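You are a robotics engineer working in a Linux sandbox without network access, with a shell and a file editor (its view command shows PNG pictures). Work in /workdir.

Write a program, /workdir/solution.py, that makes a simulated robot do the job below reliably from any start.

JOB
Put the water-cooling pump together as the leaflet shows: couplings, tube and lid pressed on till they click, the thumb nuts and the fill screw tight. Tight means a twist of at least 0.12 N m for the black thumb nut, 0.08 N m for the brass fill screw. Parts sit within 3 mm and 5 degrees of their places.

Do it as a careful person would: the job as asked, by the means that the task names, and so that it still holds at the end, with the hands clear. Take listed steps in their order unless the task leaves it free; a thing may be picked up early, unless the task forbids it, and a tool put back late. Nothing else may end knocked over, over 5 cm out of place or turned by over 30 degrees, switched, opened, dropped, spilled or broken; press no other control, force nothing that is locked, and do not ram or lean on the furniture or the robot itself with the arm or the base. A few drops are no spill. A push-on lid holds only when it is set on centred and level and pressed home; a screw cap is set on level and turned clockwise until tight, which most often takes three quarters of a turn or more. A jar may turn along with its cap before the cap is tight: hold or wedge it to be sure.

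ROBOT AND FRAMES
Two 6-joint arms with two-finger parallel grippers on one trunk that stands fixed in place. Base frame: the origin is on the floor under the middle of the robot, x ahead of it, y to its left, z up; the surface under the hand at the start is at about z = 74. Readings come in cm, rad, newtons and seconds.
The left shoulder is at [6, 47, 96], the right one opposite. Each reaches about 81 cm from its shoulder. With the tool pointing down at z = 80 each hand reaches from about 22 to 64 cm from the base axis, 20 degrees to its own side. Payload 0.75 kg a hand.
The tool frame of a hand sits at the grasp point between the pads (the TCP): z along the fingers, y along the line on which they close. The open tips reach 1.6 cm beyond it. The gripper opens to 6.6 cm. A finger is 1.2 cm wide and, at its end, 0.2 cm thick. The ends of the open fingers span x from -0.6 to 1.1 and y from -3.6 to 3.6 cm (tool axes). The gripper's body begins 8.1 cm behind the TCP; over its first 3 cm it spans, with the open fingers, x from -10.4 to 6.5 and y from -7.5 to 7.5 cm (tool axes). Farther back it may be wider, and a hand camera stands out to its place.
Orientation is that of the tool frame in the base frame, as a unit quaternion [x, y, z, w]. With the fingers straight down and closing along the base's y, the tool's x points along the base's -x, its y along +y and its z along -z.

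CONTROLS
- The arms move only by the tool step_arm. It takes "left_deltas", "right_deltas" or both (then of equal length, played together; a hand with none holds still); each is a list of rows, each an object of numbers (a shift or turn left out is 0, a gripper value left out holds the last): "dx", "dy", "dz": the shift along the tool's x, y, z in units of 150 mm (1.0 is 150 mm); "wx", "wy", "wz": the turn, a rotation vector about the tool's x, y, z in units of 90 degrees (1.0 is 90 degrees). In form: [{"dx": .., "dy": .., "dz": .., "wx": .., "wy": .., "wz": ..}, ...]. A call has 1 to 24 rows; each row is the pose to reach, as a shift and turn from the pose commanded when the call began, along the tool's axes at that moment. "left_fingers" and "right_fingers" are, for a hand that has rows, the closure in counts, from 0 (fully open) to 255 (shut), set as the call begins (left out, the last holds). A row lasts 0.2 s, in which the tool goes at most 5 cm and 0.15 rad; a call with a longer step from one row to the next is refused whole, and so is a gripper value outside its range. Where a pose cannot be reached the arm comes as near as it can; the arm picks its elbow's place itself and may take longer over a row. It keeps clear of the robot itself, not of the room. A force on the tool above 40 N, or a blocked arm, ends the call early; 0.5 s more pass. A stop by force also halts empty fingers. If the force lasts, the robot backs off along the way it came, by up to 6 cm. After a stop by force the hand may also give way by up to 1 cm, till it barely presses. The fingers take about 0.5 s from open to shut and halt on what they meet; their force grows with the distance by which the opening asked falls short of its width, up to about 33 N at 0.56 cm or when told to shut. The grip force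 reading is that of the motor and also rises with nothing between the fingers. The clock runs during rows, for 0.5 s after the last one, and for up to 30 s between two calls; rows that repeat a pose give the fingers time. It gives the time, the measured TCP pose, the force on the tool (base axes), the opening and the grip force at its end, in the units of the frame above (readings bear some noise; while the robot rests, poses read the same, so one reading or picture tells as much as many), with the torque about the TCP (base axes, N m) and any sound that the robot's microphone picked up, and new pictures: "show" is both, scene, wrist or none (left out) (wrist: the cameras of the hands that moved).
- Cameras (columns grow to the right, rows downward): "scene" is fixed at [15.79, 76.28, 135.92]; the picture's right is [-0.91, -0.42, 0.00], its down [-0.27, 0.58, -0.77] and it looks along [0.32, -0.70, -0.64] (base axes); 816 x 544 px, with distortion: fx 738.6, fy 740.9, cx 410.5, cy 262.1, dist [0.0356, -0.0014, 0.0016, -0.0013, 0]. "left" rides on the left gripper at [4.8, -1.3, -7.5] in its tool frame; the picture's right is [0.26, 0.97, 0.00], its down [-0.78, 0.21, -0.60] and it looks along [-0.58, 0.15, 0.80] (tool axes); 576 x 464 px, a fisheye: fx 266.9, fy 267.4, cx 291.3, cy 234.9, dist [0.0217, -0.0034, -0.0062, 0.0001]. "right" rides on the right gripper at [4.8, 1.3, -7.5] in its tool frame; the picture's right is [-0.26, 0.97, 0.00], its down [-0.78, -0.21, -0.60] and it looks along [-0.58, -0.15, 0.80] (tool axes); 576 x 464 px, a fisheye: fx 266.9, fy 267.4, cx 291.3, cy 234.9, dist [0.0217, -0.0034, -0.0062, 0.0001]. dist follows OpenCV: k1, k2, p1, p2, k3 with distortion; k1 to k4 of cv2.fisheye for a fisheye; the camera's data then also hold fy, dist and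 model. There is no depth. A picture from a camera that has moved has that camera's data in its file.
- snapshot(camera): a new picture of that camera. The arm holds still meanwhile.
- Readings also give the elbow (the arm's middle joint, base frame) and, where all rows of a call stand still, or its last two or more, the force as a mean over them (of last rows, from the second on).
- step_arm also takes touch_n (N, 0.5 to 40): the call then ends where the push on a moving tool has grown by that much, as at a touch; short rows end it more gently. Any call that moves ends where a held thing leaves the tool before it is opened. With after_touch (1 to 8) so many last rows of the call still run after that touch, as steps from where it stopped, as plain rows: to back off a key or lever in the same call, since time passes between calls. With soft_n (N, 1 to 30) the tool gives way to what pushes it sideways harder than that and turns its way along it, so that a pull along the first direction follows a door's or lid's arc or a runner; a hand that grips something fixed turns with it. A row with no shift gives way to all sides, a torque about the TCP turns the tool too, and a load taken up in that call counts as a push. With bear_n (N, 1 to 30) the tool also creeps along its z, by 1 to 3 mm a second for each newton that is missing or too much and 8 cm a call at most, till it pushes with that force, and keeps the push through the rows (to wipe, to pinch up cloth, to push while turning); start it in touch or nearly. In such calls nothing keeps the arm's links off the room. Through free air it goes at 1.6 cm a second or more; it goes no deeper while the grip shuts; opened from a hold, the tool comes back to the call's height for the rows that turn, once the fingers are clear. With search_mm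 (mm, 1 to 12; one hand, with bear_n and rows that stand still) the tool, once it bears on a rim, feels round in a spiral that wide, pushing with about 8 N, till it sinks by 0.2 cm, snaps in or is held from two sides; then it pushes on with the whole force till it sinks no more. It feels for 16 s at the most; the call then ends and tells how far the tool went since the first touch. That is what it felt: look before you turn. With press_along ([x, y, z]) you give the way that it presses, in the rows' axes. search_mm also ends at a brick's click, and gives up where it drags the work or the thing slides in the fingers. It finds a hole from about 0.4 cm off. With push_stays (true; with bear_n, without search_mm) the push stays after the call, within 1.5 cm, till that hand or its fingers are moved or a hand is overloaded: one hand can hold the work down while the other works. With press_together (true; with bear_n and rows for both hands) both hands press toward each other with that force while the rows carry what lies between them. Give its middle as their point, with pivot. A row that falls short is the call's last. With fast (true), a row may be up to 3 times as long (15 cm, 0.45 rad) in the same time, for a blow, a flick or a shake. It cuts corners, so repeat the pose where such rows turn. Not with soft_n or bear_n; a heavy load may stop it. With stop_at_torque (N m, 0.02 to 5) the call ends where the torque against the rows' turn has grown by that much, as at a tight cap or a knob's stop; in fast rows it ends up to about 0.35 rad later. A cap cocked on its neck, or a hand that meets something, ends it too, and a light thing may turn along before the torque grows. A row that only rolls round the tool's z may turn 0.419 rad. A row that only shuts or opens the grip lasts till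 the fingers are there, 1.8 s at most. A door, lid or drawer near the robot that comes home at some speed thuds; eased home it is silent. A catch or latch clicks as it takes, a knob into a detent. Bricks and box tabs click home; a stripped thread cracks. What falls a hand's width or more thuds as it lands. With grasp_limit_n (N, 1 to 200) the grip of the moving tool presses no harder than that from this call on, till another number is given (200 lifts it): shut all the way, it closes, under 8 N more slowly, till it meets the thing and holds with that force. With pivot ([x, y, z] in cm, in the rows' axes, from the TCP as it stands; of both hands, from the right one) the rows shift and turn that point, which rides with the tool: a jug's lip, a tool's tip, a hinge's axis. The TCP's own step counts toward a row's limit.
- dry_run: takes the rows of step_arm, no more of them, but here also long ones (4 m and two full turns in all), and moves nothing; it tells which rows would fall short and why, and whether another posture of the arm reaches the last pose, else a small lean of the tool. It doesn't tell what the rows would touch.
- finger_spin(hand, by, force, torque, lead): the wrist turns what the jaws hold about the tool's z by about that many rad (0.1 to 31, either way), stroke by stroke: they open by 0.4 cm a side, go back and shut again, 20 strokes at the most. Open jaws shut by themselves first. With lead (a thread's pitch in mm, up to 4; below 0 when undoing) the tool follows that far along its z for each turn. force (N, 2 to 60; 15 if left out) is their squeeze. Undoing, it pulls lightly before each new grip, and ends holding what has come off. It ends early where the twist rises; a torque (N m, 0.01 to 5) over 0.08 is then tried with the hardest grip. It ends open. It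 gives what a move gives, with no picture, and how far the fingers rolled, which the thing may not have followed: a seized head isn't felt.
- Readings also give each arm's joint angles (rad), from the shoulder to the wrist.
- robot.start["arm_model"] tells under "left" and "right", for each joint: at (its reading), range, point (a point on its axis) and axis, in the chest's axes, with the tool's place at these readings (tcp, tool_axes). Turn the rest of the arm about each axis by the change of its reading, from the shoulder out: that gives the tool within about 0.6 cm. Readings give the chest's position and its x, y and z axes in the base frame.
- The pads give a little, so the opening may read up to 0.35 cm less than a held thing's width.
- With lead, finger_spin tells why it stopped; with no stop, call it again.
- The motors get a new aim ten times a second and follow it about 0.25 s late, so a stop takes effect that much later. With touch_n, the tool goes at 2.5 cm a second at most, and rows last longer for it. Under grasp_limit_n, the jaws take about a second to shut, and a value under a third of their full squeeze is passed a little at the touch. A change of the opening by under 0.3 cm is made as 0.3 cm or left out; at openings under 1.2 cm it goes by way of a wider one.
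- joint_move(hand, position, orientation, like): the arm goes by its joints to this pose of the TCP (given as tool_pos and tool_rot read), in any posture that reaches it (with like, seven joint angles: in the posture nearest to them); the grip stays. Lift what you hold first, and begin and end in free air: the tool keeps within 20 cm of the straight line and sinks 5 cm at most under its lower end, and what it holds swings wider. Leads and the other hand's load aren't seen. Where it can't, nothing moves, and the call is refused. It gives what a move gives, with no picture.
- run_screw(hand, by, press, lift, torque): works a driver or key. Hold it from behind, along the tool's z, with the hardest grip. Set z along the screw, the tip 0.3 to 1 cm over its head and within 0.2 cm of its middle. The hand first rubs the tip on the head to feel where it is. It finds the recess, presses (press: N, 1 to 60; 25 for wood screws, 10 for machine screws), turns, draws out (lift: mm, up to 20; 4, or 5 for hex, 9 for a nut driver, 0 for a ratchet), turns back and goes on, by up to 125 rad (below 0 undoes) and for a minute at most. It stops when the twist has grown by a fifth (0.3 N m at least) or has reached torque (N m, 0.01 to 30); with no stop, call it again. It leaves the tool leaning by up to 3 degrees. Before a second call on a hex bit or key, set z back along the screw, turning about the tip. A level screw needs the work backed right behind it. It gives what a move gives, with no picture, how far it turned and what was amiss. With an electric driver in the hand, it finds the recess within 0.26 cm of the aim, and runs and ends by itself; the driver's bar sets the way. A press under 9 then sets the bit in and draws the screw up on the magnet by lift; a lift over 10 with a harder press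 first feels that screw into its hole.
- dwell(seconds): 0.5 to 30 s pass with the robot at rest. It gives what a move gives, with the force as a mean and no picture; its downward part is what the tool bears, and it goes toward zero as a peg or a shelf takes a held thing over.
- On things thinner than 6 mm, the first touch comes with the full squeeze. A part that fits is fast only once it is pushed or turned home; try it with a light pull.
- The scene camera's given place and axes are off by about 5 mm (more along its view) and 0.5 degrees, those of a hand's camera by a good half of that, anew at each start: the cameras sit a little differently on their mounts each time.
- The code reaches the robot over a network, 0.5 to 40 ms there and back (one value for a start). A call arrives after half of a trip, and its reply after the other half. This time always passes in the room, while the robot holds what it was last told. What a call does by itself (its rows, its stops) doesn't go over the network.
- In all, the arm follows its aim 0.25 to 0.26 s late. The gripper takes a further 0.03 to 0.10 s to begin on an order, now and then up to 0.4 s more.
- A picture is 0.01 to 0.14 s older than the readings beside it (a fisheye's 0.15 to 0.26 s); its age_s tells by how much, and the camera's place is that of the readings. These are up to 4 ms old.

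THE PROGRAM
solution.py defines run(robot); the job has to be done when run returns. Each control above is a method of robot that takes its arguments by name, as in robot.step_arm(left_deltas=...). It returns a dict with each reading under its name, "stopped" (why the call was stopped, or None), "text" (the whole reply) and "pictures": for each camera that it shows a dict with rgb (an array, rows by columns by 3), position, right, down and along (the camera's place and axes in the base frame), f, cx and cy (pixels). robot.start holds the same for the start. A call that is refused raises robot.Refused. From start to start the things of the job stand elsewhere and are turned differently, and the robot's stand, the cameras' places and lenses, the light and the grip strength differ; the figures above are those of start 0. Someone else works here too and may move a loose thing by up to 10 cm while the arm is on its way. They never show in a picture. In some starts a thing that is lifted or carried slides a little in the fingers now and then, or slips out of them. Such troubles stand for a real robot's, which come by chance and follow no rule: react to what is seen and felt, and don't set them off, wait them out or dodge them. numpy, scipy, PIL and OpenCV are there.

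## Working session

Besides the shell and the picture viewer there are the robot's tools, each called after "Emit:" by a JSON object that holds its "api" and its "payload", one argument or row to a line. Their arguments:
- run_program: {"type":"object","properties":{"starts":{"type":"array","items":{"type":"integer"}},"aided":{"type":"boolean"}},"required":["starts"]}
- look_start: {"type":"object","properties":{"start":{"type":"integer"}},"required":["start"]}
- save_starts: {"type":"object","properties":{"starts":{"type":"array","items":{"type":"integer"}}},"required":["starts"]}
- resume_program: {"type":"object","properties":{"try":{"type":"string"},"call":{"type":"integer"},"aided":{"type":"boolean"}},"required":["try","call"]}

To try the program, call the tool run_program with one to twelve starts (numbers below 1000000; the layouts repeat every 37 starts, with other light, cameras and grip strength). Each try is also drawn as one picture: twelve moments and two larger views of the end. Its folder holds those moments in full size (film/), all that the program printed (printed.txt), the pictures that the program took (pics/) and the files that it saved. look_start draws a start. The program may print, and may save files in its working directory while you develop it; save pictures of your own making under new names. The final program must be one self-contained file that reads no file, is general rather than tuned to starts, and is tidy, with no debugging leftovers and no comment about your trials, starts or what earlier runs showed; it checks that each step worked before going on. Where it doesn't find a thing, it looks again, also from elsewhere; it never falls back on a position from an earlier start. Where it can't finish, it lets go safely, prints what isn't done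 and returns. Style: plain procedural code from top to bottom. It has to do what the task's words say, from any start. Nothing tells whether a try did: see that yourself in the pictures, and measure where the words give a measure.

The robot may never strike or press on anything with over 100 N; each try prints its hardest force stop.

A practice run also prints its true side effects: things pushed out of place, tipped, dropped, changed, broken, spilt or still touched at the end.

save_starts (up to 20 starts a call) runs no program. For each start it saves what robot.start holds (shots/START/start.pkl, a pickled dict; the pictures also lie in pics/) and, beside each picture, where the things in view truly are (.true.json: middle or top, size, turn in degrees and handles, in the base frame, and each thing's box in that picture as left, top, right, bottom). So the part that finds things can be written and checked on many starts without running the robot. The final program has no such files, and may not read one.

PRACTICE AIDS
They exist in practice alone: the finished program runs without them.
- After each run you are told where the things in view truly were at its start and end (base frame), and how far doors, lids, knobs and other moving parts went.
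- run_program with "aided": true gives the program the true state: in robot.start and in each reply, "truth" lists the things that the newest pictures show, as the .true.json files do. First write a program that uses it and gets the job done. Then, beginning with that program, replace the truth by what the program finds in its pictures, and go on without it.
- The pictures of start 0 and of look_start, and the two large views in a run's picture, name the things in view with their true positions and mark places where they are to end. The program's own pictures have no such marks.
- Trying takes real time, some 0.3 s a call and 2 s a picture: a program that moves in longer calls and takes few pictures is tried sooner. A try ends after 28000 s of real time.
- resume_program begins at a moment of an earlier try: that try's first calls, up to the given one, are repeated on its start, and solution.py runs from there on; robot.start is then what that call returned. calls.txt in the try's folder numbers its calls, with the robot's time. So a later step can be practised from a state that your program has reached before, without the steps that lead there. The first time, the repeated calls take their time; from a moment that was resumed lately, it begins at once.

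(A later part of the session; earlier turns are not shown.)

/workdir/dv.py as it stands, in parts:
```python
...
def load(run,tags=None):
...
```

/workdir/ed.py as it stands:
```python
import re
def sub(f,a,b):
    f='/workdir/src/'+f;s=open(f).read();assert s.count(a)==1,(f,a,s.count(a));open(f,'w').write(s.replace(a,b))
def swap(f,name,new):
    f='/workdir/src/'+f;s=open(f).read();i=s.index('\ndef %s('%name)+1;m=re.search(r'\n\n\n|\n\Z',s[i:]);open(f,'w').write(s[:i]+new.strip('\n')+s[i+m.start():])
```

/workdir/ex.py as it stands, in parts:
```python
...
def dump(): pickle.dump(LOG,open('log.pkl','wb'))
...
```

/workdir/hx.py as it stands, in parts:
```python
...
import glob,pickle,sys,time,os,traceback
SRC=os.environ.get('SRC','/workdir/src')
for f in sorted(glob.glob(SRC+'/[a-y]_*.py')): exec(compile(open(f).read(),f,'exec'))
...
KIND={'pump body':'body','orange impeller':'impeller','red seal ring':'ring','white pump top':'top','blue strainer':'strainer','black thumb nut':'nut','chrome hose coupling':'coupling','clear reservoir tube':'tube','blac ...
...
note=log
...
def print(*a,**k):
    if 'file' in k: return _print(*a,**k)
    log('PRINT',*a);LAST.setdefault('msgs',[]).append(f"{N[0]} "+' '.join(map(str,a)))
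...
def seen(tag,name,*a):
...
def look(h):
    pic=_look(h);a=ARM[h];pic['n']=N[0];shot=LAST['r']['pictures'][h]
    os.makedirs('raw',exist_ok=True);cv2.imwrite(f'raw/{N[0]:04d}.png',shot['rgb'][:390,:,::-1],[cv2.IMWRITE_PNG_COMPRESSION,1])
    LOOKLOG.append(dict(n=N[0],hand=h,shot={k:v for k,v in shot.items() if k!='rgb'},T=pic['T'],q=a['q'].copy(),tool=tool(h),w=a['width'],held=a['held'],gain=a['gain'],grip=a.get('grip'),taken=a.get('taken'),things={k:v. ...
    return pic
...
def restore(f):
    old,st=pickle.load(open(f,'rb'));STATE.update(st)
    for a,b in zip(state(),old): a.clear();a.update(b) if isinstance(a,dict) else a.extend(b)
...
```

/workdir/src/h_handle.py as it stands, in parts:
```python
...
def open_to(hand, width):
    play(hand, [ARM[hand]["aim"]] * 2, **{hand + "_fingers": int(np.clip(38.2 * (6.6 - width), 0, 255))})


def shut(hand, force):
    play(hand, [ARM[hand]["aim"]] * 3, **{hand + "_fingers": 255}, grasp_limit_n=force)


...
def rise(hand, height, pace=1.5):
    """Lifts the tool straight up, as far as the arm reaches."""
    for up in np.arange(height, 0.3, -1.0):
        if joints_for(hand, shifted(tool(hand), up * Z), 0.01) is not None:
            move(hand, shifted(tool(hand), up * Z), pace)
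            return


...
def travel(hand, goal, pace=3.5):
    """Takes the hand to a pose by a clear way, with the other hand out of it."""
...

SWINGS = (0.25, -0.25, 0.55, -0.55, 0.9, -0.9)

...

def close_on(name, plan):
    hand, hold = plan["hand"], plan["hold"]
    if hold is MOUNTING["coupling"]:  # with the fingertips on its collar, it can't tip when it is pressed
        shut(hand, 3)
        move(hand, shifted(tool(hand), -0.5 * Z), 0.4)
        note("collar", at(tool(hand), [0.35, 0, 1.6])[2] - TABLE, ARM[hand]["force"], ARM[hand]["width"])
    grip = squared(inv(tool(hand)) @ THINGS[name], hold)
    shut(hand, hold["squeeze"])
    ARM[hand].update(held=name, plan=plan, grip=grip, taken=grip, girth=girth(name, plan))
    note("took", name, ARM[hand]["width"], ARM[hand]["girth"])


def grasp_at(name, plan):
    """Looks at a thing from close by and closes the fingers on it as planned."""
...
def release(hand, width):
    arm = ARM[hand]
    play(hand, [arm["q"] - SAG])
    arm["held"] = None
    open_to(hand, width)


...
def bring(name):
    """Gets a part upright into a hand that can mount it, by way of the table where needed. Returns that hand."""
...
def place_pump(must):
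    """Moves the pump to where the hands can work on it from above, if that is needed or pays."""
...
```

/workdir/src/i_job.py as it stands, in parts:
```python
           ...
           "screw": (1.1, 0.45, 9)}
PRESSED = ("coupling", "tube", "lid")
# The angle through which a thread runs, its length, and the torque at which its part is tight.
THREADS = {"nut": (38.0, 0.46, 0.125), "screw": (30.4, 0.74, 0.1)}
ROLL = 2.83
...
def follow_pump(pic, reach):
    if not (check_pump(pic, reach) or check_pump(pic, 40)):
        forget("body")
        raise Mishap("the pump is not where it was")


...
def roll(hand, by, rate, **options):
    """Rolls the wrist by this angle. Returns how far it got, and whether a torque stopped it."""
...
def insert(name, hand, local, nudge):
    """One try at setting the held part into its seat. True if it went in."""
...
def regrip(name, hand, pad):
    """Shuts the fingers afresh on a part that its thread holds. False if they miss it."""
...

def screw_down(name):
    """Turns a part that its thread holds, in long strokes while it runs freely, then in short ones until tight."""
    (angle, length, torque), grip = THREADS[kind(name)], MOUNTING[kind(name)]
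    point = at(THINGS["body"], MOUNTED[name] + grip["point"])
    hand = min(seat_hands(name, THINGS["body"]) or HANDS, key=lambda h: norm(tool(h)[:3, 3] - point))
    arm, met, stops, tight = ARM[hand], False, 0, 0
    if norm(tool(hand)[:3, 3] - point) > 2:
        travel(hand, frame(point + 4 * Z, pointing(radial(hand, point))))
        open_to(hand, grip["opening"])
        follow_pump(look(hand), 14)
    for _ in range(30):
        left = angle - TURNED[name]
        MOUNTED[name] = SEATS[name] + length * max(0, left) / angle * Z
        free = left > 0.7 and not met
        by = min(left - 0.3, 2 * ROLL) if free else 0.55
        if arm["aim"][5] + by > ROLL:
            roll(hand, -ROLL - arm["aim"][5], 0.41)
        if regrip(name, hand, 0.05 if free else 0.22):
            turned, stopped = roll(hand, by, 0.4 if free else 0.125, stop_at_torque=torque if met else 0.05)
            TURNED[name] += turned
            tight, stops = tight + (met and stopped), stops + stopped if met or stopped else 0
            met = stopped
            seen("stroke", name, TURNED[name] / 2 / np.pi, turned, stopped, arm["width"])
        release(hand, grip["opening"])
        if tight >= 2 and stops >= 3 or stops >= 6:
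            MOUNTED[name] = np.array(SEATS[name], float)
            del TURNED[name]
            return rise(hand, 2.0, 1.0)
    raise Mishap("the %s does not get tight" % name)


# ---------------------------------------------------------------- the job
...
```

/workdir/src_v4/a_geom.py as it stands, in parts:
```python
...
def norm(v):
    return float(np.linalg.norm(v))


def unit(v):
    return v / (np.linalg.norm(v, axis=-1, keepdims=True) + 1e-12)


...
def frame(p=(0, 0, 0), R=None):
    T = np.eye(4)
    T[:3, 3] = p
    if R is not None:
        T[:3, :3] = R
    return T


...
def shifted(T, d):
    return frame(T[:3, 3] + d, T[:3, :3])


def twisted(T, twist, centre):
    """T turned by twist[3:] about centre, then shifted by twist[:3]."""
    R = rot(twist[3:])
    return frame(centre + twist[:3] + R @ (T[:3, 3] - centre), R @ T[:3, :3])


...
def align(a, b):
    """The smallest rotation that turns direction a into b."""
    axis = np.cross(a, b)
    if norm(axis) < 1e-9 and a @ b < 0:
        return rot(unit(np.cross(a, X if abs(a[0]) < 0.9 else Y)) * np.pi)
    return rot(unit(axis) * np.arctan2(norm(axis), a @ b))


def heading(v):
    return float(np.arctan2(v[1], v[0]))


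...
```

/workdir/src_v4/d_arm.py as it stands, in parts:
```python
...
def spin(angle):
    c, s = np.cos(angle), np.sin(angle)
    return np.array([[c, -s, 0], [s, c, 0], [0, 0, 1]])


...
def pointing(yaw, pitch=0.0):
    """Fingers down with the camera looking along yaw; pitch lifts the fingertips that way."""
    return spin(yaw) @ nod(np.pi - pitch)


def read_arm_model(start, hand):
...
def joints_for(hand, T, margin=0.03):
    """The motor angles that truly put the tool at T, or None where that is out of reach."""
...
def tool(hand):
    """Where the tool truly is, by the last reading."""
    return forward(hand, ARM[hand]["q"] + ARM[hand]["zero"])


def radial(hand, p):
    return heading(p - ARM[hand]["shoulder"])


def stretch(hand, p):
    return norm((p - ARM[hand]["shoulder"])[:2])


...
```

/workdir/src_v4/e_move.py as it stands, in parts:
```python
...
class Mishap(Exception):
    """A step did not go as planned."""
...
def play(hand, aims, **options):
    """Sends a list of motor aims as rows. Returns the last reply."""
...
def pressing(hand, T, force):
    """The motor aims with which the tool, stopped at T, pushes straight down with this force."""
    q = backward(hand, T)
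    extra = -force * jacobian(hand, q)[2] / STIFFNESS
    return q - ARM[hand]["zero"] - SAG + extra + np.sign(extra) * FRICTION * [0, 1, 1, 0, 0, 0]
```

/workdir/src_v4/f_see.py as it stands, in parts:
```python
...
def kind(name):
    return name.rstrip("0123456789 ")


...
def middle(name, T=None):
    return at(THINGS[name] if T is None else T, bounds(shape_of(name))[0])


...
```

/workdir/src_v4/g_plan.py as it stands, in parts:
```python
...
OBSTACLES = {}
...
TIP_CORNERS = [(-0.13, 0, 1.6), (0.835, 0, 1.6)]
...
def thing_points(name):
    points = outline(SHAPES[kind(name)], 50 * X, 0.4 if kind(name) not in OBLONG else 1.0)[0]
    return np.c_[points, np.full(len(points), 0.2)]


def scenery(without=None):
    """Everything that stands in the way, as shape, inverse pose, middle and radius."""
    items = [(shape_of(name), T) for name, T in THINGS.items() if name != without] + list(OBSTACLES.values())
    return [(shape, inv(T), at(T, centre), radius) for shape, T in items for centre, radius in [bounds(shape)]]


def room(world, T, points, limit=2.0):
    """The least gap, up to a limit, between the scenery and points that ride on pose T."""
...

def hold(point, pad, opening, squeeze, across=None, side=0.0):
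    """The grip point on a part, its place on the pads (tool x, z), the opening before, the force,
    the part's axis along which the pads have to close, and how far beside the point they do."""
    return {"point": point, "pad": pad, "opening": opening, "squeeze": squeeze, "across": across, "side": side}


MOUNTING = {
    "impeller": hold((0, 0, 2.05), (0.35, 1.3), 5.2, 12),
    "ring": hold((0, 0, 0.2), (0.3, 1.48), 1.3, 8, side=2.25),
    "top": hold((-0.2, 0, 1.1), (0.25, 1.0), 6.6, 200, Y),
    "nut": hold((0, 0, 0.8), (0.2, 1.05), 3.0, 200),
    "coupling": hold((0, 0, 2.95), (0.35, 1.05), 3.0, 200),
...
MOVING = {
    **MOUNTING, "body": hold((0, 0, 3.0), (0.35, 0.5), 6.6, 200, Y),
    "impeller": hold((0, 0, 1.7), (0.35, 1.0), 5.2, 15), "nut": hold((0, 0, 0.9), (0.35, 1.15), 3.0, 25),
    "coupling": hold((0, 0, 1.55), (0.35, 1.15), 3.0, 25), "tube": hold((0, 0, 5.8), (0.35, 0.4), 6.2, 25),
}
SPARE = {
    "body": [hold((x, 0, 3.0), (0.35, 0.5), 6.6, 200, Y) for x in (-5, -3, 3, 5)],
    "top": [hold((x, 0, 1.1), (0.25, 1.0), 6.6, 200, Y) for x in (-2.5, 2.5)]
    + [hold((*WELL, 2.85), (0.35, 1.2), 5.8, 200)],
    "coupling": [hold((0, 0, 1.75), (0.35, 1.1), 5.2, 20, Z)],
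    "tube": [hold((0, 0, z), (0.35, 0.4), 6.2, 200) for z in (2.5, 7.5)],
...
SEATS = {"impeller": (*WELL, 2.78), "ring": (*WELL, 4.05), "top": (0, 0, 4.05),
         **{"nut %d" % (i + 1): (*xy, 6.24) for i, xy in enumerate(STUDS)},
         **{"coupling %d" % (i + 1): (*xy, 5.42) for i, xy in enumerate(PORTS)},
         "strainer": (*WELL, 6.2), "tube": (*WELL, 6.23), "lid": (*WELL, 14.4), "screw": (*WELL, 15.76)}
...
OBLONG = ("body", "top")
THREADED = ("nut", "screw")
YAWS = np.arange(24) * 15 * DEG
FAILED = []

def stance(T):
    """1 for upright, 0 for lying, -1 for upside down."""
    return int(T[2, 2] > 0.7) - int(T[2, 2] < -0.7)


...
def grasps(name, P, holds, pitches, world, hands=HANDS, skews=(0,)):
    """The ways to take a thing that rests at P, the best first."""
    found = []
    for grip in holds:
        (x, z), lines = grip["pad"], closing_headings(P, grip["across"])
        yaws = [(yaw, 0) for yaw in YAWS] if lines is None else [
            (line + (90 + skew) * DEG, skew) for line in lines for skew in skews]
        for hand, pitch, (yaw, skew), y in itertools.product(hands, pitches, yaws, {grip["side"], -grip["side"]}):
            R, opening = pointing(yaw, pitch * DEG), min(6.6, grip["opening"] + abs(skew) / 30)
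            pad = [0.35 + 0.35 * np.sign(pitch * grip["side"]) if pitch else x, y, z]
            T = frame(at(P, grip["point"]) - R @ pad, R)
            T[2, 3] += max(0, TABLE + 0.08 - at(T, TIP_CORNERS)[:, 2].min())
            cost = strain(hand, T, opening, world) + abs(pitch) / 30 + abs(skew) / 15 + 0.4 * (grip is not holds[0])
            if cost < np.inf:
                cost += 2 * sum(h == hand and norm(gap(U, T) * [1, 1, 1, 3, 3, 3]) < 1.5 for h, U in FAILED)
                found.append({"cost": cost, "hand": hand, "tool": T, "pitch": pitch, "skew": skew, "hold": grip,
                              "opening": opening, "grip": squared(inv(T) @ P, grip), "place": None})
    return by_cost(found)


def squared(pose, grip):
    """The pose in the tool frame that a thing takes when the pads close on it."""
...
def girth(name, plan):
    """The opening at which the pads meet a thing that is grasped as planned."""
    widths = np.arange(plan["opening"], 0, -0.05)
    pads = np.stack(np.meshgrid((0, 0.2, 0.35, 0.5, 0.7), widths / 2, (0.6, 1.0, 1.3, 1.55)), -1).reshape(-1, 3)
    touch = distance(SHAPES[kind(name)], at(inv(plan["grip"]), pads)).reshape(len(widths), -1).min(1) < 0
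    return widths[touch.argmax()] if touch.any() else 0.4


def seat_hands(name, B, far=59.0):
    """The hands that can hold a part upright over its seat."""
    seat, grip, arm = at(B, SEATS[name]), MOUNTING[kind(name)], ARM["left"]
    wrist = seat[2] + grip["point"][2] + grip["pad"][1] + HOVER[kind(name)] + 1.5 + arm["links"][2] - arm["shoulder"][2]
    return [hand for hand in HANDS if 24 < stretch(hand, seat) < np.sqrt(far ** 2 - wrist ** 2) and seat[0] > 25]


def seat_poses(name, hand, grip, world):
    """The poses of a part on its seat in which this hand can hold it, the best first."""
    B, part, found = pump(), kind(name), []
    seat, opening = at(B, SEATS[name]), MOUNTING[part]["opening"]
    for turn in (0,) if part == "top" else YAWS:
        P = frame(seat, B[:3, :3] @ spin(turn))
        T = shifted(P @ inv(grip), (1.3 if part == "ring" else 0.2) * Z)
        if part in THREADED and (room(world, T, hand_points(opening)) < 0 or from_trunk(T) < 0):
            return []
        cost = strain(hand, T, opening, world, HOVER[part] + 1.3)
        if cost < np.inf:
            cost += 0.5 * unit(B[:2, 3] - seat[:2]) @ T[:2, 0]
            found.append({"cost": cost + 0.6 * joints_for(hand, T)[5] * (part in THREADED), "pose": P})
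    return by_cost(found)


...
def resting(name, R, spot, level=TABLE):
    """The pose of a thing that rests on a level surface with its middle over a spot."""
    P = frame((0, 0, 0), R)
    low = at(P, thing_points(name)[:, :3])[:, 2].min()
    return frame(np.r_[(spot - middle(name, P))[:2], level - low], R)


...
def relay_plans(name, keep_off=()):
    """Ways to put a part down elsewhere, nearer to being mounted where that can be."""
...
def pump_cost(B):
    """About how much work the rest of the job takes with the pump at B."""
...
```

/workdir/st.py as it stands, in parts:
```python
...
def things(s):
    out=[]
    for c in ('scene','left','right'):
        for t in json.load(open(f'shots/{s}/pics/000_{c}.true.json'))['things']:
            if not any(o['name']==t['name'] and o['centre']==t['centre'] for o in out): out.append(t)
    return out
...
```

```bash
cd /workdir; cat > /tmp/p.py <<'E'
import sys; sys.path.insert(0,'/workdir')
from ed import *
swap('h_handle.py','close_on','''
def close_on(name, plan):
    hand, hold = plan["hand"], plan["hold"]
    grip = squared(inv(tool(hand)) @ THINGS[name], hold)
    if hold is MOUNTING["coupling"]:  # with the fingertips down on its collar it can't tip when it is pressed in
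        shut(hand, 3)
        play(hand, [pressing(hand, shifted(tool(hand), -0.3 * Z), force) for force in (2, 5, 8, 9, 9, 9)])
        note("collar", at(tool(hand), [0.35, 0, 1.6])[2] - TABLE, ARM[hand]["force"], ARM[hand]["width"])
        grip = frame(np.r_[grip[:2, 3], 1.6 + COLLAR], align(grip[:3, 2], -Z) @ grip[:3, :3])
    shut(hand, hold["squeeze"])
    ARM[hand].update(held=name, plan=plan, grip=grip, taken=grip, girth=girth(name, plan))
    note("took", name, ARM[hand]["width"], ARM[hand]["girth"])
''')
sub('h_handle.py','SWINGS = (','COLLAR = 2.1\nSWINGS = (')
sub('g_plan.py','''            cost += 0.5 * unit(B[:2, 3] - seat[:2]) @ T[:2, 0]
            found.append({"cost": cost + 0.6 * joints_for(hand, T)[5] * (part in THREADED), "pose": P})''','''            wrist = joints_for(hand, T)[5]  # the arm is softest sideways, so that is where the pads should brace a part
            cost += 0.6 * wrist * (part in THREADED) + 2.5 * np.sin(wrist) ** 2 * (part in PRESSED)
            found.append({"cost": cost + 0.5 * unit(B[:2, 3] - seat[:2]) @ T[:2, 0], "pose": P})''')
sub('i_job.py','PRESSED = ("coupling", "tube", "lid")\n','')
sub('g_plan.py','THREADED = ("nut", "screw")\n','THREADED = ("nut", "screw")\nPRESSED = ("coupling", "tube", "lid")\n')
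swap('i_job.py','screw_down','''
def screw_down(name):
    """Turns a part that its thread holds, in long strokes while it runs freely, then in short ones until tight."""
    (angle, length, torques), grip = THREADS[kind(name)], MOUNTING[kind(name)]
    point = at(THINGS["body"], MOUNTED[name] + grip["point"])
    hand = min(seat_hands(name, THINGS["body"]) or HANDS, key=lambda h: norm(tool(h)[:3, 3] - point))
    arm, stops, beyond = ARM[hand], 0, 0
    if norm(tool(hand)[:3, 3] - point) > 2:
        travel(hand, frame(point + 4 * Z, pointing(radial(hand, point))))
        open_to(hand, grip["opening"])
        follow_pump(look(hand), 14)
    for _ in range(30):
        left = angle - TURNED[name]
        MOUNTED[name] = SEATS[name] + length * max(0, left) / angle * Z
        free = left > 0.7 and not stops
        by = min(left - 0.3, 2 * ROLL) if free else 0.55
        if arm["aim"][5] + by > ROLL:
            roll(hand, -ROLL - arm["aim"][5], 0.41)
        if regrip(name, hand, 0.05 if free else 0.22):
            turned, stopped = roll(hand, by, 0.4 if free else 0.125, stop_at_torque=torques[stops])
            TURNED[name] += turned
            stops = stops + stopped if stopped or left < 1.5 else 0
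            beyond += stops > 1
            seen("stroke", name, TURNED[name] / 2 / np.pi, turned, stops, arm["width"])
        release(hand, grip["opening"])
        if stops == len(torques) or beyond > 4:
            MOUNTED[name] = np.array(SEATS[name], float)
            del TURNED[name]
            return rise(hand, 2.0, 1.0)
    raise Mishap("the %s does not get tight" % name)
''')
sub('i_job.py','''# The angle through which a thread runs, its length, and the torque at which its part is tight.
THREADS = {"nut": (38.0, 0.46, 0.125), "screw": (30.4, 0.74, 0.1)}''','''# The angle through which a thread runs, its length, and the torques to be met in turn; at the second it is tight.
THREADS = {"nut": (38.0, 0.46, (0.05, 0.13, 0.15, 0.18)), "screw": (30.4, 0.74, (0.04, 0.09, 0.105, 0.12))}''')
E
python3 /tmp/p.py; cat > /tmp/q.py <<'E'
import sys; sys.path.insert(0,'/workdir')
from hx import *
import hx
P_=hx._print
restore(sorted(glob.glob('/workdir/runs/044_start3/ck/154_*'))[0])
P=THINGS['top'];w=scenery()
P_(P, {k:middle(k) for k in THINGS})
holds=[MOVING['top']]+SPARE['top']
g=grasps('top',P,holds[:1],(0, 20, 35, 48, 56, -20),w);P_(len(g))
g=grasps('top',P,holds,(0, 20, 35, 48, 56, 64, -20, -35), w, HANDS, (0, 15, -15, 30, -30, 42, -42));P_(len(g))
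for x in g[:8]: P_(x['cost'],x['hand'],x['pitch'],x['skew'],x['hold']['point'],x['tool'][:3,3])
t=time.time();P_([(p['hand'],p['pitch'],p['place'][:3,3]) for p in itertools.islice(relay_plans('top'),4)],time.time()-t)
E
python3 /tmp/q.py; grep -n "top\b" runs/041_start3/log.txt | head -12 | cut -c1-150
```

```text
[[ 0.65 -0.76  0.   55.94]
 [ 0.76  0.65  0.   12.94]
 [ 0.    0.    1.   74.  ]
 [ 0.    0.    0.    1.  ]] {'body': array([33.95, -3.12, 77.69]), 'fitting holder': array([ 41.69, -28.16,  74.66]), 'impeller': array([37.34,  9.76, 75.17]), 'lid': array([ 31.8 , -31.79,  75.04]), 'seal holder': array([38.27, 20.19, 74.9 ]), 'top': array([55.94, 12.94, 75.6 ]), 'screw': array([ 48.34, -29.42,  75.  ]), 'strainer': array([ 25.85, -27.12,  76.76]), 'nut 1': array([ 33.91, -17.71,  74.7 ]), 'nut 2': array([ 30.21, -25.45,  74.7 ]), 'nut 3': array([ 53.04, -12.22,  74.7 ]), 'nut 4': array([ 53.52, -42.55,  74.7 ]), 'tube': array([ 50.17, -20.67,  76.42]), 'coupling 1': array([ 38.49, -43.21,  74.85]), 'coupling 2': array([ 59.92, -13.38,  74.85])}
0
0
[] 0.1787569522857666
2:  44 landmark top 7 7 [0.93, 0.92, 0.9, 0.91, 0.95, 0.88, 0.85]
140: 285 PRINT Not done: ring, top, nut 1, nut 2, nut 3, nut 4, coupling 1, coupling 2, strainer, tube, lid, screw
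```

```bash
cd /workdir; cat pl.py; cat st.py; grep -n "def from_truth" -A22 dv.py ex.py | head -50; ls shots | tr '\n' ' '; ls runs | tr '\n' ' '
```

```text
from ex import *
import st,sys,dv
def setup(s):
    d=pickle.load(open(f'shots/{s}/start.pkl','rb'));THINGS.clear();MOUNTED.clear()
    for h in HANDS: read_arm_model(d,h)
    L=st.things(s);THINGS.update(from_truth(L));rough_mat(L)
O=[]
def fake():
    dv.arm_gets_there=lambda h,T:True
    dv.note=lambda *a:None
    def take(n,plan): ARM[plan['hand']]['held']=n;STATE['plan']=plan
    def set_down(h,P):
        n=ARM[h]['held'];O.append((n[:3] if n!=STATE['cur'] else '')+'.'+h[0]+('^' if stance(P)>stance(THINGS[n]) else '')+('~' if STATE['plan']['skew'] else '')+('*' if STATE['plan']['hold'] is not MOVING[kind(n)] else ''));THINGS[n]=P;ARM[h]['held']=None
    def slide_pump(plan): O.append(f" {THINGS['body'][:2,3].round()}->{plan['place'][:2,3]}{plan['hand'][0]}{plan['pitch']} {gap(THINGS['body'],plan['place'])[5]/DEG:.0f}deg");THINGS['body']=plan['place']
    dv.take,dv.set_down,dv.slide_pump=take,set_down,slide_pump
def sim(s,setup=setup):
    setup(s);t0=time.time();O.clear();STATE['cur']='';O.append(f"L{s} ")
    try: dv.place_pump(False)
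    except Mishap as e: O.append(str(e))
    O.append(f" c{pump_cost(THINGS['body']):.1f} [{time.time()-t0:.0f}s]")
    for n in SEATS if pump_cost(THINGS['body'])<np.inf else ():
        O.append(' '+n[0]);STATE['cur']=n
        if n not in THINGS: O.append('?');continue
        try: h=dv.bring(n);O.append(h[0].upper());ARM[h]['held']=None;mount(n,SEATS[n])
        except Mishap as e: O.append('FAIL');THINGS.pop(n)
    print(''.join(O),f'{time.time()-t0:.0f}s',flush=True)
if __name__=='__main__':
    fake()
    for s in eval(sys.argv[1]): sim(s)
import json,pickle,numpy as np,collections,glob
def things(s):
    out=[]
    for c in ('scene','left','right'):
        for t in json.load(open(f'shots/{s}/pics/000_{c}.true.json'))['things']:
            if not any(o['name']==t['name'] and o['centre']==t['centre'] for o in out): out.append(t)
    return out
if __name__=='__main__':
  D=collections.defaultdict(list)
  for s in list(range(39))+[74]:
    d=pickle.load(open(f'shots/{s}/start.pkl','rb'))
    T=things(s)
    for t in T: D[t['name']].append(t['centre']+[t['yaw'],t['tilt']]+t['size']+t['foot_top_z'])
    b=[t for t in T if t['name']=='pump body'][0]
    print(s,len(T),b['centre'],b['yaw'],d['chest position'],np.round(d['arm_model']['left']['point'][1],0),d['left_tool_pos'],d['right_tool_pos'],np.round(d['pictures']['scene']['position']))
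  np.set_printoptions(suppress=True,linewidth=200)
  for k,v in D.items():
    v=np.array(v);print(k,len(v));print('  ',v.min(0));print('  ',v.max(0))
ex.py:13:def from_truth(L):
ex.py-14-    out={}
ex.py-15-    for t in L:
ex.py-16-        k=KIND.get(t['name'])
ex.py-17-        if not k: continue
ex.py-18-        n=k
ex.py-19-        if k in('nut','coupling'): n=f"{k} {1+sum(kind(x)==k for x in out)}"
ex.py-20-        if t['tilt']<45: T=frame(t['centre'][:2]+[75.33 if k=='ring' else 74],spin(t['yaw']*DEG))
ex.py-21-        else:
ex.py-22-            R=align(Z,way((t['yaw']+(-90 if k=='tube' else 0))*DEG));T=frame(t['centre']-R@bounds(SHAPES[k])[0],R)
ex.py-23-        out[n]=T
ex.py-24-    return out
ex.py-25-def rel(kinds):
ex.py-26-    L=TRUTH['now'];b=[t for t in L if t['name']=='pump body']
ex.py-27-    if b: TRUTH['b']=b[0]
ex.py-28-    B=truth_pose(TRUTH['b'])
ex.py-29-    for t in L:
ex.py-30-        if KIND.get(t['name']) in kinds:
ex.py-31-            p=at(inv(B),t['centre'])
ex.py-32-            if norm(p[:2])<10: print('   truth',t['name'],p[:2],np.array(t['foot_top_z'])-74,'tilt',t['tilt'],'size',t['size'],'dyaw',t['yaw']-TRUTH['b']['yaw'],'body',TRUTH['b']['centre'],TRUTH['b']['yaw'])
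ex.py-33-def keep(pic,names,label,crop=300):
ex.py-34-    im=draw(pic,[(shape_of(n),THINGS[n]) for n in names],z=1.5,crop=None)
ex.py-35-    im=im[:480,110:750].copy();cv2.putText(im,label,(5,15),0,.5,(0,255,255),1)
0 1 10 11 12 13 14 15 16 17 18 19 2 20 21 22 23 24 25 26 27 28 29 3 30 31 32 33 34 35 36 37 38 4 5 6 7 74 8 9 003_start0 004_start0 005_start0 005_start2 005_start27 005_start7 006_start39 006_start7 007_start7 008_start7 009_start7 010_start7 011_start7 012_start7 013_start7 014_start2 014_start7 015_start7 016_start7 017_start2 018_start7 019_start7 020_start7 021_start7 022_start7 023_start7 024_start7 025_start7 026_start7 027_start7 028_start7 029_start7 030_start7 031_start7 032_start7 033_start7 034_start7 035_start7 036_start7 037_start105 037_start107 037_start111 037_start113 037_start114 037_start123 037_start125 037_start130 037_start131 037_start132 037_start133 037_start136 038_start2 038_start27 038_start7 039_start7 040_start7 041_start1 041_start10 041_start11 041_start12 041_start2 041_start27 041_start3 041_start4 041_start5 041_start6 041_start8 041_start9 042_start6 043_start11 043_start12 043_start2 043_start9 044_start2 044_start3 044_start6 044_start9 
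```

```bash
cd /workdir; grep -n "def rough_mat" -A10 ex.py; cat > /tmp/q.py <<'E'
import pickle,glob,numpy as np
np.set_printoptions(suppress=True,precision=1)
for f in sorted(glob.glob('/workdir/runs/04[1-4]_*/logs.pkl')):
    L=pickle.load(open(f,'rb'))[0];last={};held=set();out=[]
    for d in L:
        if d['held']: held.add(d['held'].rstrip('0123456789 '))
        for t in d['truth'] or []:
            n=t['name']
            if 'nut' in n or 'coupling' in n or 'key' in n: continue
            k=n.split()[-1]
            c=np.array(t['centre']+[t['yaw'],t['tilt']])
            if n in last and np.linalg.norm(c[:2]-last[n][:2])>1.5 and k not in held and k!='body' or n in last and k=='body' and np.linalg.norm(c[:2]-last[n][:2])>3: out.append(f"{d['n']} {k} {last[n]}->{c}")
            last[n]=c
    print(f.split('/')[3],out)
E
python3 /tmp/q.py
```

```text
186:def rough_mat(L=()):
187-    c=THINGS['fitting holder'][:3,3] if 'fitting holder' in THINGS else np.array([40,-18])
188-    p=np.array([T[:3,3] for T in THINGS.values()]);x,y=CELLS[...,0],CELLS[...,1]
189-    STATE['mat']=np.min([x-(p[:,0].min()-3),y-(c[1]-17),c[1]+58-y,80-x],0).astype(np.float32)
190-    OBSTACLES.clear();lf=[t for t in L if t['name']=='leaflet']
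191-    a=(lf[0]['yaw']+90)*DEG if lf else 0;foot=np.r_[lf[0]['centre'][:2],74]-9.65*way(a) if lf else np.array([max(p[:,0].max()+3,c[0]+26),c[1]+18,74])
192-    OBSTACLES['leaflet']=(LEAFLET,frame(foot,spin(a)@nod(30*DEG)))
193-def leave(h,n,w,up):
194-    release(h,w,up);pic=look(h);P=THINGS[n];T,s,k,_=refit(pic,n,frame(at(THINGS['body'],SEATS[n]),align(P[:3,2],Z)@P[:3,:3]),(.3,.2,.06,.02));THINGS[n]=T
195-    note('left',n,s,k,at(inv(THINGS['body']),T[:3,3])-SEATS[n],T[:3,2]);show(pic,n,'body');rel([kind(n)]);mount(n,SEATS[n]);checkpoint(n)
196-_agt=_dv.arm_gets_there
041_start1 ['110 top [54.3 14.8 75.6 82.   0. ]->[61.2 13.5 75.6 85.   0. ]']
041_start10 ['66 body [ 47.5   9.1  77.4 -92.    0. ]->[ 44.   15.5  77.4 -72.    0. ]', '72 impeller [ 28.9 -10.1  75.1 -68.    0. ]->[ 29.3 -15.2  75.1 -70.    0. ]']Traceback (most recent call last):
  File "/tmp/q.py", line 11, in <module>
    c=np.array(t['centre']+[t['yaw'],t['tilt']])
                            ~^^^^^^^
KeyError: 'yaw'
```

```bash
cd /workdir; sed -i "s/if 'nut' in n or/if 'yaw' not in t or 'nut' in n or/" /tmp/q.py; python3 /tmp/q.py; grep -h "not where it was\|little elsewhere" runs/04[1-4]*/log.txt | cut -c1-100 | head -30
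```

```text
041_start1 ['110 top [54.3 14.8 75.6 82.   0. ]->[61.2 13.5 75.6 85.   0. ]']
041_start10 ['66 body [ 47.5   9.1  77.4 -92.    0. ]->[ 44.   15.5  77.4 -72.    0. ]', '72 impeller [ 28.9 -10.1  75.1 -68.    0. ]->[ 29.3 -15.2  75.1 -70.    0. ]']
041_start11 ['63 body [ 45.9   5.4  77.4 179.    0. ]->[ 42.7  13.1  77.4 178.    0. ]', '329 body [ 42.7  15.2  80.5 147.   27. ]->[ 47.   17.7  77.4 104.    0. ]']
041_start12 ['92 body [ 46.6   9.5  77.4 -90.    0. ]->[ 40.2  12.3  77.4 -28.    0. ]']
041_start2 ['65 body [ 39.1   3.4  77.4 175.    0. ]->[  35.5    7.    77.4 -166.     0. ]']
041_start27 ['117 body [ 43.3  -3.3  77.4 -96.    0. ]->[ 32.5  -4.6  77.4 -56.    0. ]']
041_start3 ['63 body [ 36.8  -5.   77.4 146.    0. ]->[ 33.9  -3.1  77.4 103.    0. ]']
041_start4 ['95 body [45.1 -6.3 77.4 11.   0. ]->[ 35.5  -1.1  77.4 -55.    0. ]', '364 body [ 35.8  -2.1  77.4 -60.    0. ]->[  32.8   -6.    77.4 -103.     0. ]']
041_start5 ['66 body [ 51.5   9.5  77.4 178.    0. ]->[  42.6    9.3   77.4 -158.     0. ]']
041_start6 ['65 body [ 52.7  17.5  77.4 -94.    0. ]->[ 50.5  26.8  77.4 -75.    0. ]']
041_start8 ['92 body [  47.     1.3   77.4 -179.     0. ]->[  35.5   -2.1   77.4 -154.     0. ]']
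041_start9 ['414 body [ 38.5  11.5  78.5 -89.    8. ]->[ 37.1  14.5  78.8 -84.   10. ]']
043_start11 ['65 body [ 45.9   5.4  77.4 179.    0. ]->[ 42.7  13.3  77.4 178.    0. ]']
043_start12 ['91 body [ 46.6   9.5  77.4 -90.    0. ]->[ 40.   12.5  77.4 -27.    0. ]', '95 impeller [ 30.3  19.7  75.1 -99.    0. ]->[ 32.   25.3  75.1 -99.    0. ]']
043_start2 ['114 body [ 39.1   3.4  77.4 175.    0. ]->[33.6  3.8 77.4 95.   0. ]']
043_start9 []
044_start2 ['115 body [ 39.1   3.4  77.4 175.    0. ]->[33.3  4.1 77.4 94.   0. ]']
044_start3 ['64 body [ 36.8  -5.   77.4 146.    0. ]->[ 34.   -3.   77.4 104.    0. ]']
044_start6 ['64 body [ 52.7  17.5  77.4 -94.    0. ]->[ 50.6  26.7  77.4 -75.    0. ]']
044_start9 []
 110 PRINT top: the top is not where it was
  72 PRINT impeller: the impeller is not where it was
 422 PRINT nut 2: the pump is not where it was
 429 PRINT nut 2: the nut 2 is not where it was
 302 PRINT nut 1: the pump is not where it was
 318 PRINT nut 1: the pump is not where it was
 362 PRINT nut 1: the pump is not where it was
 371 PRINT nut 1: the nut 1 is not where it was
 101 PRINT impeller: the impeller is not where it was
 546 PRINT nut 4: the nut 4 is not where it was
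 265 PRINT nut 1: the pump is not where it was
 272 PRINT nut 1: the nut 1 is not where it was
 389 PRINT nut 2: the pump is not where it was
 396 PRINT nut 2: the nut 2 lies a little elsewhere
 414 PRINT nut 2: the pump is not where it was
 401 PRINT nut 1: the nut 1 is not where it was
  95 PRINT impeller: the impeller is not where it was
 292 PRINT coupling 1: the coupling 1 is not where it was
  91 PRINT ring: the ring is not where it was
```

```bash
cd /workdir; cat > /tmp/p.py <<'E'
import sys; sys.path.insert(0,'/workdir')
from ed import *
sub('g_plan.py','''def hold(point, pad, opening, squeeze, across=None, side=0.0):
    """The grip point on a part, its place on the pads (tool x, z), the opening before, the force,
    the part's axis along which the pads have to close, and how far beside the point they do."""
    return {"point": point, "pad": pad, "opening": opening, "squeeze": squeeze, "across": across, "side": side}''','''def hold(point, pad, opening, squeeze, across=None, side=0.0, floor=0.08):
    """The grip point on a part, its place on the pads (tool x, z), the opening before, the force, the part's axis
    along which the pads have to close, how far beside the point they do, and the least height of their tips."""
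    return {"point": point, "pad": pad, "opening": opening, "squeeze": squeeze, "across": across, "side": side,
            "floor": floor}''')
sub('g_plan.py','TABLE + 0.08 - at(T, TIP_CORNERS)','TABLE + grip["floor"] - at(T, TIP_CORNERS)')
sub('g_plan.py','[hold((*WELL, 2.85), (0.35, 1.2), 5.8, 200)]','[hold((*WELL, 2.75), (0.35, 1.3), 5.2, 200, floor=2.37)]')
E
python3 /tmp/p.py; cat > pl.py <<'E'
"""Planner-only simulation: pl.py 'range(37)' K   (K = random displacements tried per part)"""
import hx,st,sys,copy
from hx import *
P_=hx._print
def from_truth(L):
    out={}
    for t in L:
        k=KIND.get(t['name'])
        if not k: continue
        n=k
        if k in('nut','coupling'): n=f"{k} {1+sum(kind(x)==k for x in out)}"
        if t['tilt']<45: T=frame(t['centre'][:2]+[75.33 if k=='ring' else 74],spin(t['yaw']*DEG))
        else:
            R=align(Z,way((t['yaw']+(-90 if k=='tube' else 0))*DEG));T=resting(n,R,np.array(t['centre']))
        out[n]=T
    return out
def rough_mat(L=()):
    c=THINGS['fitting holder'][:3,3] if 'fitting holder' in THINGS else np.array([40,-18])
    p=np.array([T[:3,3] for T in THINGS.values()]);x,y=CELLS[...,0],CELLS[...,1]
    STATE['mat']=np.min([x-(p[:,0].min()-3),y-(c[1]-17),c[1]+58-y,80-x],0).astype(np.float32)
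    OBSTACLES.clear();lf=[t for t in L if t['name']=='leaflet']
    a=(lf[0]['yaw']+90)*DEG if lf else 0;foot=np.r_[lf[0]['centre'][:2],74]-9.65*way(a) if lf else np.array([max(p[:,0].max()+3,c[0]+26),c[1]+18,74])
    OBSTACLES['leaflet']=(LEAFLET,frame(foot,spin(a)@nod(30*DEG)))
def setup(s):
    d=pickle.load(open(f'shots/{s}/start.pkl','rb'));THINGS.clear();MOUNTED.clear();FAILED.clear();STATE.pop('placed',0)
    for h in HANDS: read_arm_model(d,h)
    L=st.things(s);THINGS.update(from_truth(L));rough_mat(L)
O=[]
def fake():
    hx.arm_gets_there=lambda h,T:True
    hx.note=lambda *a:None
    def take(n,plan): ARM[plan['hand']]['held']=n;STATE['plan']=plan
    def set_down(plan):
        h,P=plan['hand'],plan['place']
        n=ARM[h]['held'];O.append((n[:3] if n!=STATE['cur'] else '')+'.'+h[0]+('^' if stance(P)>stance(THINGS[n]) else '')+('~' if plan['skew'] else '')+('*' if plan['hold'] is not MOVING[kind(n)] else ''));THINGS[n]=P;ARM[h]['held']=None
    def slide_pump(plan): O.append(f" {THINGS['body'][:2,3].round()}->{plan['place'][:2,3]}{plan['hand'][0]}{plan['pitch']} {gap(THINGS['body'],plan['place'])[5]/DEG:.0f}deg");THINGS['body']=plan['place']
    def shove(plan): O.append('>'+plan['name'][:3]);THINGS[plan['name']]=plan['place']
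    hx.take,hx.set_down,hx.slide_pump,hx.shove=take,set_down,slide_pump,shove
def displace(n,rs):
    for _ in range(50):
        P=twisted(THINGS[n],np.r_[rs.uniform(4,10)*way(rs.uniform(0,6.28)),0,0,rs.normal(0,.1)],middle(n))
        if room(scenery(n),P,thing_points(n))>0.3 and middle(n,P)[0]>19: return P
    return THINGS[n]
def fetch(n):
    h=hx.bring(n);O.append(h[0].upper());ARM[h]['held']=None
def sim(s,K=0):
    setup(s);t0=time.time();O.clear();STATE['cur']='';O.append(f"L{s} ");rs=np.random.RandomState(s);bad=[]
    try: hx.place_pump(False)
    except Mishap as e: O.append(str(e))
    O.append(f" c{pump_cost(THINGS['body']):.1f} [{time.time()-t0:.0f}s]")
    for n in SEATS if pump_cost(THINGS['body'])<np.inf else ():
        STATE['cur']=n
        if n not in THINGS: O.append(' ?');continue
        for k in range(K if n!='ring' and n not in('nut 2','nut 3','nut 4') else 0):
            keep,m=dict(THINGS),len(O);THINGS[n]=displace(n,rs);case=(s,n,dict(THINGS),dict(MOUNTED))
            try: fetch(n)
            except Mishap as e: bad.append(f"{n}{middle(n,case[2][n])[:2].round()}");pickle.dump(case,open(f'ck/bad_{s}_{n}_{k}.pkl','wb'))
            THINGS.clear();THINGS.update(keep);del O[m:]
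        O.append(' '+n[0]);case=(s,n,dict(THINGS),dict(MOUNTED))
        try: fetch(n)
        except Mishap as e: O.append('FAIL');pickle.dump(case,open(f'ck/bad_{s}_{n}_x.pkl','wb'))
        THINGS.pop(n);MOUNTED[n]=np.array(SEATS[n],float)
    P_(''.join(O),bad,f'{time.time()-t0:.0f}s',flush=True)
def load(f):
    s,n,T,M=pickle.load(open(f,'rb'));setup(s);THINGS.clear();THINGS.update(T);MOUNTED.update(M);STATE['cur']=n;O.clear();return n
if __name__=='__main__':
    fake()
    for s in eval(sys.argv[1]): sim(s,int(sys.argv[2]))
E
timeout 200 python3 pl.py '[3]' 1; rm -f log.txt
```

```text
L3  [37. -5.]->[31. -4.]r0 -68deg c3.8 [1s] iL rL t.l*L nR nR nR nR c.r^R c.r*.r^R sR t.r^R lR sR [] 3s
```

```bash
cd /workdir; export OMP_NUM_THREADS=1 OPENBLAS_NUM_THREADS=1; (timeout 550 python3 pl.py 'range(0,37,2)' 4 > pl0.txt 2>&1 &  timeout 550 python3 pl.py 'range(1,37,2)' 4 > pl1.txt 2>&1; wait); cat pl0.txt pl1.txt | sort -V | sed 's/\[\([0-9]*\)s\]//'
```

```text
L0  [40.  5.]->[33.  6.]l0 0deg c4.3  iL rL tL n.rL n.lL nL nL c.r^L c.r.r^L s.rL t.r^L l.lL s.rL ['tube[ 19. -11.]'] 11s
L1  c2.6  iL rL tL nL nL nL nL c.r^L c.r^L s.lL t.r*.l^L l.rL sL ['tube[67.  1.]', 'tube[62.  5.]', 'tube[64.  9.]'] 5s
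L2 tub.lscr.l [39.  3.]->[33.  4.]l0 -90deg c2.1  iL rL tL nL nR n.rL nL c.l^L c.l~*.l^L sR t.l^L lR sL ['tube[66. 32.]', 'tube[64. 27.]'] 9s
L3  [37. -5.]->[31. -4.]r0 -68deg c3.8  iL rL t.l*L nR nR nR nR c.r^R c.r*.r^R sR t.r^R lR sR [] 5s
L4 imp.rnut.rtub.l [45. -6.]->[33. -4.]r0 45deg c2.5  iR rL tL nR nR nR nR c.r^R c.r^R sR t.l^.rR lR s.lR ['screw[64.  1.]'] 10s
L5  [52. 10.]->[41.  6.]l0 45deg c4.2  iL rL tL nL nL nR n.rL c.r.r^L c.r.l^L sL t.r.r^L l.rL s.rL [] 11s
L6  [53. 18.]->[51. 24.]l0 22deg c5.5  iL rL tL n.rL n.rL n.rL n.rL c.r^L c.r.r^L s.rL t.l^L l.rL s.rL [] 10s
L7  c4.9  iL rL tL n.rL n.rL n.rL nL c.r^L c.l.l^L sL t.r^L l.rL s.rL ['tube[ 20. -15.]'] 10s
L8 tub.r [47.  1.]->[33. -4.]l0 22deg c2.2  iR rL tL nR nR nR nR c.r.r^R c.r.r^R sR t.r^R lR sR [] 8s
L9  c4.7  iL rL tL n.lL n.lL n.rL n.rL c.l.l^L c.r.r^L s.rL t.l.l^L l.lL sL [] 8s
L10  [48.  9.]->[45. 16.]l0 22deg c4.9  i.rL rL tL n.rL nL n.rL nL c.l.l^L c.l^L s.rL t.r^L l.rL s.rL [] 11s
L11  [46.  5.]->[43. 14.]l0 0deg c5.0  iL rL tL n.rL n.rL n.rL n.rL c.r.r^L c.r.r^L s.lL t.r.r^L lL s.rL [] 10s
L12 scr.l [47. 10.]->[41. 12.]l0 68deg c4.9  iL rL tL n.rL n.rL n.rL n.rL c.l^L c.r^L s.lL t.r^L l.rL sL [] 12s
L13 tub.l^ [48. 13.]->[45. 22.]l0 0deg c3.5  i.lL rL tL n.lL nL n.rL nL c.l.l^L c.r*.r^L sL tL l.rL s.lL ['nut 1[74. 10.]', 'screw[67.  3.]'] 13s
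L14 cou.l^scr.r [49. -3.]->[35. -2.]r0 -22deg c2.1  iL rL tL nR nR nR nR cL c.r^R sR t.r^R lR sR [] 7s
L15 str.rscr.r [49. -2.]->[ 43. -12.]r0 -45deg c8.1  i.lR r.l.rR t.lR n.rR nR nR nR c.r.r^R c.r^R sR t.r~.r^R lR sR ['top[63. 22.]', 'tube[ 68. -21.]', 'tube[ 65. -14.]', 'tube[ 67. -13.]'] 7s
L16 cou.r^tub.l [50. -0.]->[33. -4.]r15 23deg c1.5  iL rL tL nR nR nR nR c.r^R cR sR t.l^R lR sR [] 6s
L17 tub.r [30. -9.]->[33. -4.]r0 0deg c2.6  iL rL tL nR nR nR nR c.r^R c.r.r^R sR t.r^R lR sR [] 6s
L18 str.rlid.l [ 43. -20.]->[33. -4.]r0 45deg c2.0  iL rL tL n.rR nR nR nR c.r.r^R c.r.r^R sR t.l^L lL sR [] 8s
L19  [39. -3.]->[35. -4.]r0 45deg c5.7  iR rL tL nR nR nR nR c.r^R c.r^R s.lL t.r^R l.rR sR [] 6s
L20  c3.9  iL rL tL n.lL nL n.rL nL c.l^L c.r.l^L s.rL tFAIL l.rL sL [] 7s
L21  c3.0  iL rL t.l*L nL nL n.rL n.rL c.r^L c.r^L sL t.l.l^L l.rL s.rL [] 7s
L22 cou.l [46.  1.]->[33.  0.]l0 -23deg c2.4  iR rL tL nR nR nR nR c.l^L c.r.r^R sR t.r^R lR sR [] 6s
L23 nut.r [50. -7.]->[35. -2.]r0 -45deg c3.5  iR rL tL n.lR nR nR nR c.r^R c.l^.lR sR t.r.r^R lR sR [] 10s
L24  c4.7  i.lL rL tL n.rL n.rL n.rL n.rL c.l.l^L c.l.l^L sL t.r^L l.rL sL [] 8s
L25 scr.l [52.  4.]->[39.  8.]r15 23deg c4.1  iL rL tL n.rL nR n.rL nR c.r.r^.lL cFAIL s.rL t.r~.r^.lL l.rL sL ['coupling 2[72. -3.]', 'coupling 2[ 71. -11.]', 'coupling 2[66. -0.]', 'tube[59. -7.]'] 11s
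L26 nut.rtub.l^ [46. -2.]->[33. -4.]r0 0deg c2.6  iL rL tL nR nR n.lR nR c.r.r^R c.l.l^R sR tL l.rR sR [] 7s
L27 imp.rnut.r [43. -3.]->[33. -4.]r0 45deg c2.0  iR rL tL nR nR nR nR c.r.r^R c.l.l^R sR t.r.r^R lR sR [] 11s
L28  [55. 13.]->[47. 22.]l0 22deg c5.1  iL rL tL n.rL n.rL n.lL n.rL c.r.r^L c.r.r^L s.rL t.r^L l.rL s.rL ['coupling 1[60. -3.]'] 10s
L29  c5.3  i.lL rL tL nL n.rL n.rL n.rL c.r^L c.r.r^L s.rL t.r^L l.rL s.rL ['screw[ 69. -23.]'] 8s
L30  [38. -7.]->[29. -4.]r0 0deg c3.3  i.lL rL tL n.rR nR nR n.rR c.r^R c.r.r^R s.lL t.r^R lR sR [] 7s
L31 nut.l [54.  0.]->[47. 18.]l15 -22deg c5.0  iL rL tL nL n.rL n.rL n.lL c.l^L c.r.r^L s.rL t.r^L l.rL s.rL [] 11s
L32 cou.rscr.l [46.  5.]->[35.  0.]l0 0deg c3.9  iL rL tL n.rR n.rL nR n.rL c.l.r^R c.r^R sR t.l^L lL sL [] 9s
L33 imp.lcou.l^ [50.  1.]->[45. 14.]l15 0deg c6.1  iL rL tL nL n.lL n.rL nL cL c.r^L s.rL t.l^L l.rL s.rL [] 9s
L34  [45.  8.]->[39. 12.]l0 0deg c4.3  iL rL tL n.rL nL n.rL nL c.r^L c.r^L s.lL t.r.r^L l.rL s.rL [] 8s
L35  [45. 10.]->[43. 14.]l0 -22deg c3.5  iL rL tL nL nL n.rL n.rL c.l.r^L c.l.l^L sL t.l~*.l^L l.rL sL ['tube[60. -6.]'] 9s
L36  [54. 26.]->[49. 26.]l0 0deg c2.7  iL rL tL n.rL nL nL nL c.l.l^L c.l.l^L sL t.l^L l.rL sL [] 8s
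```

```bash
cd /workdir; ls ck/bad*; cat > /tmp/q.py <<'E'
import sys; sys.path.insert(0,'/workdir')
from pl import *
fake()
for f in sorted(glob.glob('ck/bad_*')):
    n=load(f);P=THINGS[n];c=middle(n)
    holds=[MOVING[kind(n)]]+SPARE.get(kind(n),[]);args=(0, 20, 35, 48, 56, 64, -20, -35)
    g=grasps(n,P,holds,args, scenery(), HANDS, (0, 15, -15, 30, -30, 42, -42))
    g0=grasps(n,P,holds,args, [], HANDS, (0, 15, -15, 30, -30, 42, -42))
    near=sorted((round(room([w],P,thing_points(n),9),1),k) for k,w in zip([k for k in THINGS if k!=n]+list(OBSTACLES),scenery(n)))[:2]
    P_(f[7:-4],c[:2].round(),'axis',round(heading(P[:3,2 if not stance(P) else 0])/DEG),[(round(stretch(h,c)),round(radial(h,c)/DEG)) for h in HANDS],len(g),len(g0),[(float(a),b) for a,b in near])
E
python3 /tmp/q.py; rm -f log.txt
```

```text
ck/bad_0_tube_1.pkl
ck/bad_13_nut 1_2.pkl
ck/bad_13_screw_1.pkl
ck/bad_15_top_1.pkl
ck/bad_15_tube_0.pkl
ck/bad_15_tube_1.pkl
ck/bad_15_tube_3.pkl
ck/bad_1_tube_0.pkl
ck/bad_1_tube_2.pkl
ck/bad_1_tube_3.pkl
ck/bad_20_tube_x.pkl
ck/bad_25_coupling 2_0.pkl
ck/bad_25_coupling 2_1.pkl
ck/bad_25_coupling 2_2.pkl
ck/bad_25_coupling 2_x.pkl
ck/bad_25_tube_1.pkl
ck/bad_28_coupling 1_0.pkl
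ck/bad_29_screw_0.pkl
ck/bad_2_tube_2.pkl
ck/bad_2_tube_3.pkl
ck/bad_35_tube_2.pkl
ck/bad_4_screw_2.pkl
ck/bad_7_tube_2.pkl
0_tube_1 [ 19. -11.] axis 60 [(59, -77), (39, 70)] 0 22 [(9.0, 'body'), (9.0, 'fitting holder')]
13_nut 1_2 [74. 10.] axis -24 [(77, -28), (89, 40)] 0 0 [(2.5, 'leaflet'), (9.0, 'body')]
13_screw_1 [67.  3.] axis 174 [(75, -36), (79, 39)] 0 0 [(0.7, 'leaflet'), (9.0, 'body')]
15_top_1 [63. 22.] axis -94 [(62, -24), (89, 50)] 58 116 [(7.2, 'leaflet'), (9.0, 'body')]
15_tube_0 [ 68. -21.] axis -59 [(92, -48), (67, 23)] 0 12 [(1.1, 'leaflet'), (9.0, 'body')]
15_tube_1 [ 65. -14.] axis -61 [(85, -46), (68, 29)] 0 0 [(3.6, 'leaflet'), (9.0, 'body')]
15_tube_3 [ 67. -13.] axis -65 [(85, -45), (70, 29)] 0 0 [(2.0, 'leaflet'), (9.0, 'body')]
1_tube_0 [67.  1.] axis -126 [(77, -37), (78, 38)] 0 0 [(1.3, 'leaflet'), (7.6, 'lid')]
1_tube_2 [62.  5.] axis -125 [(70, -37), (76, 43)] 0 0 [(5.9, 'leaflet'), (9.0, 'body')]
1_tube_3 [64.  9.] axis -130 [(69, -33), (80, 44)] 0 0 [(4.0, 'leaflet'), (9.0, 'body')]
20_tube_x [ 22. -22.] axis 89 [(71, -77), (30, 57)] 0 29 [(9.0, 'body'), (9.0, 'fitting holder')]
25_coupling 2_0 [72. -3.] axis -58 [(83, -37), (80, 34)] 0 0 [(2.1, 'leaflet'), (9.0, 'body')]
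25_coupling 2_1 [ 71. -11.] axis -50 [(87, -42), (75, 29)] 0 0 [(0.7, 'leaflet'), (9.0, 'body')]
25_coupling 2_2 [66. -0.] axis -64 [(76, -38), (76, 38)] 0 0 [(0.8, 'leaflet'), (9.0, 'body')]
25_coupling 2_x [66. -7.] axis -57 [(81, -42), (72, 34)] 0 3 [(0.6, 'leaflet'), (7.8, 'tube')]
25_tube_1 [59. -7.] axis -52 [(75, -45), (67, 37)] 0 7 [(4.2, 'leaflet'), (9.0, 'body')]
28_coupling 1_0 [60. -3.] axis 65 [(73, -43), (70, 40)] 0 11 [(2.7, 'tube'), (6.3, 'leaflet')]
29_screw_0 [ 69. -23.] axis -84 [(94, -48), (67, 21)] 0 21 [(0.3, 'leaflet'), (9.0, 'body')]
2_tube_2 [66. 32.] axis 75 [(62, -14), (99, 53)] 0 72 [(6.4, 'leaflet'), (9.0, 'body')]
2_tube_3 [64. 27.] axis 64 [(62, -19), (94, 52)] 0 77 [(1.7, 'leaflet'), (9.0, 'body')]
35_tube_2 [60. -6.] axis 95 [(76, -45), (67, 37)] 0 31 [(0.7, 'leaflet'), (9.0, 'body')]
4_screw_2 [64.  1.] axis 82 [(74, -39), (75, 39)] 0 0 [(2.4, 'leaflet'), (9.0, 'body')]
7_tube_2 [ 20. -15.] axis 79 [(63, -77), (35, 66)] 0 12 [(8.3, 'lid'), (9.0, 'body')]
```

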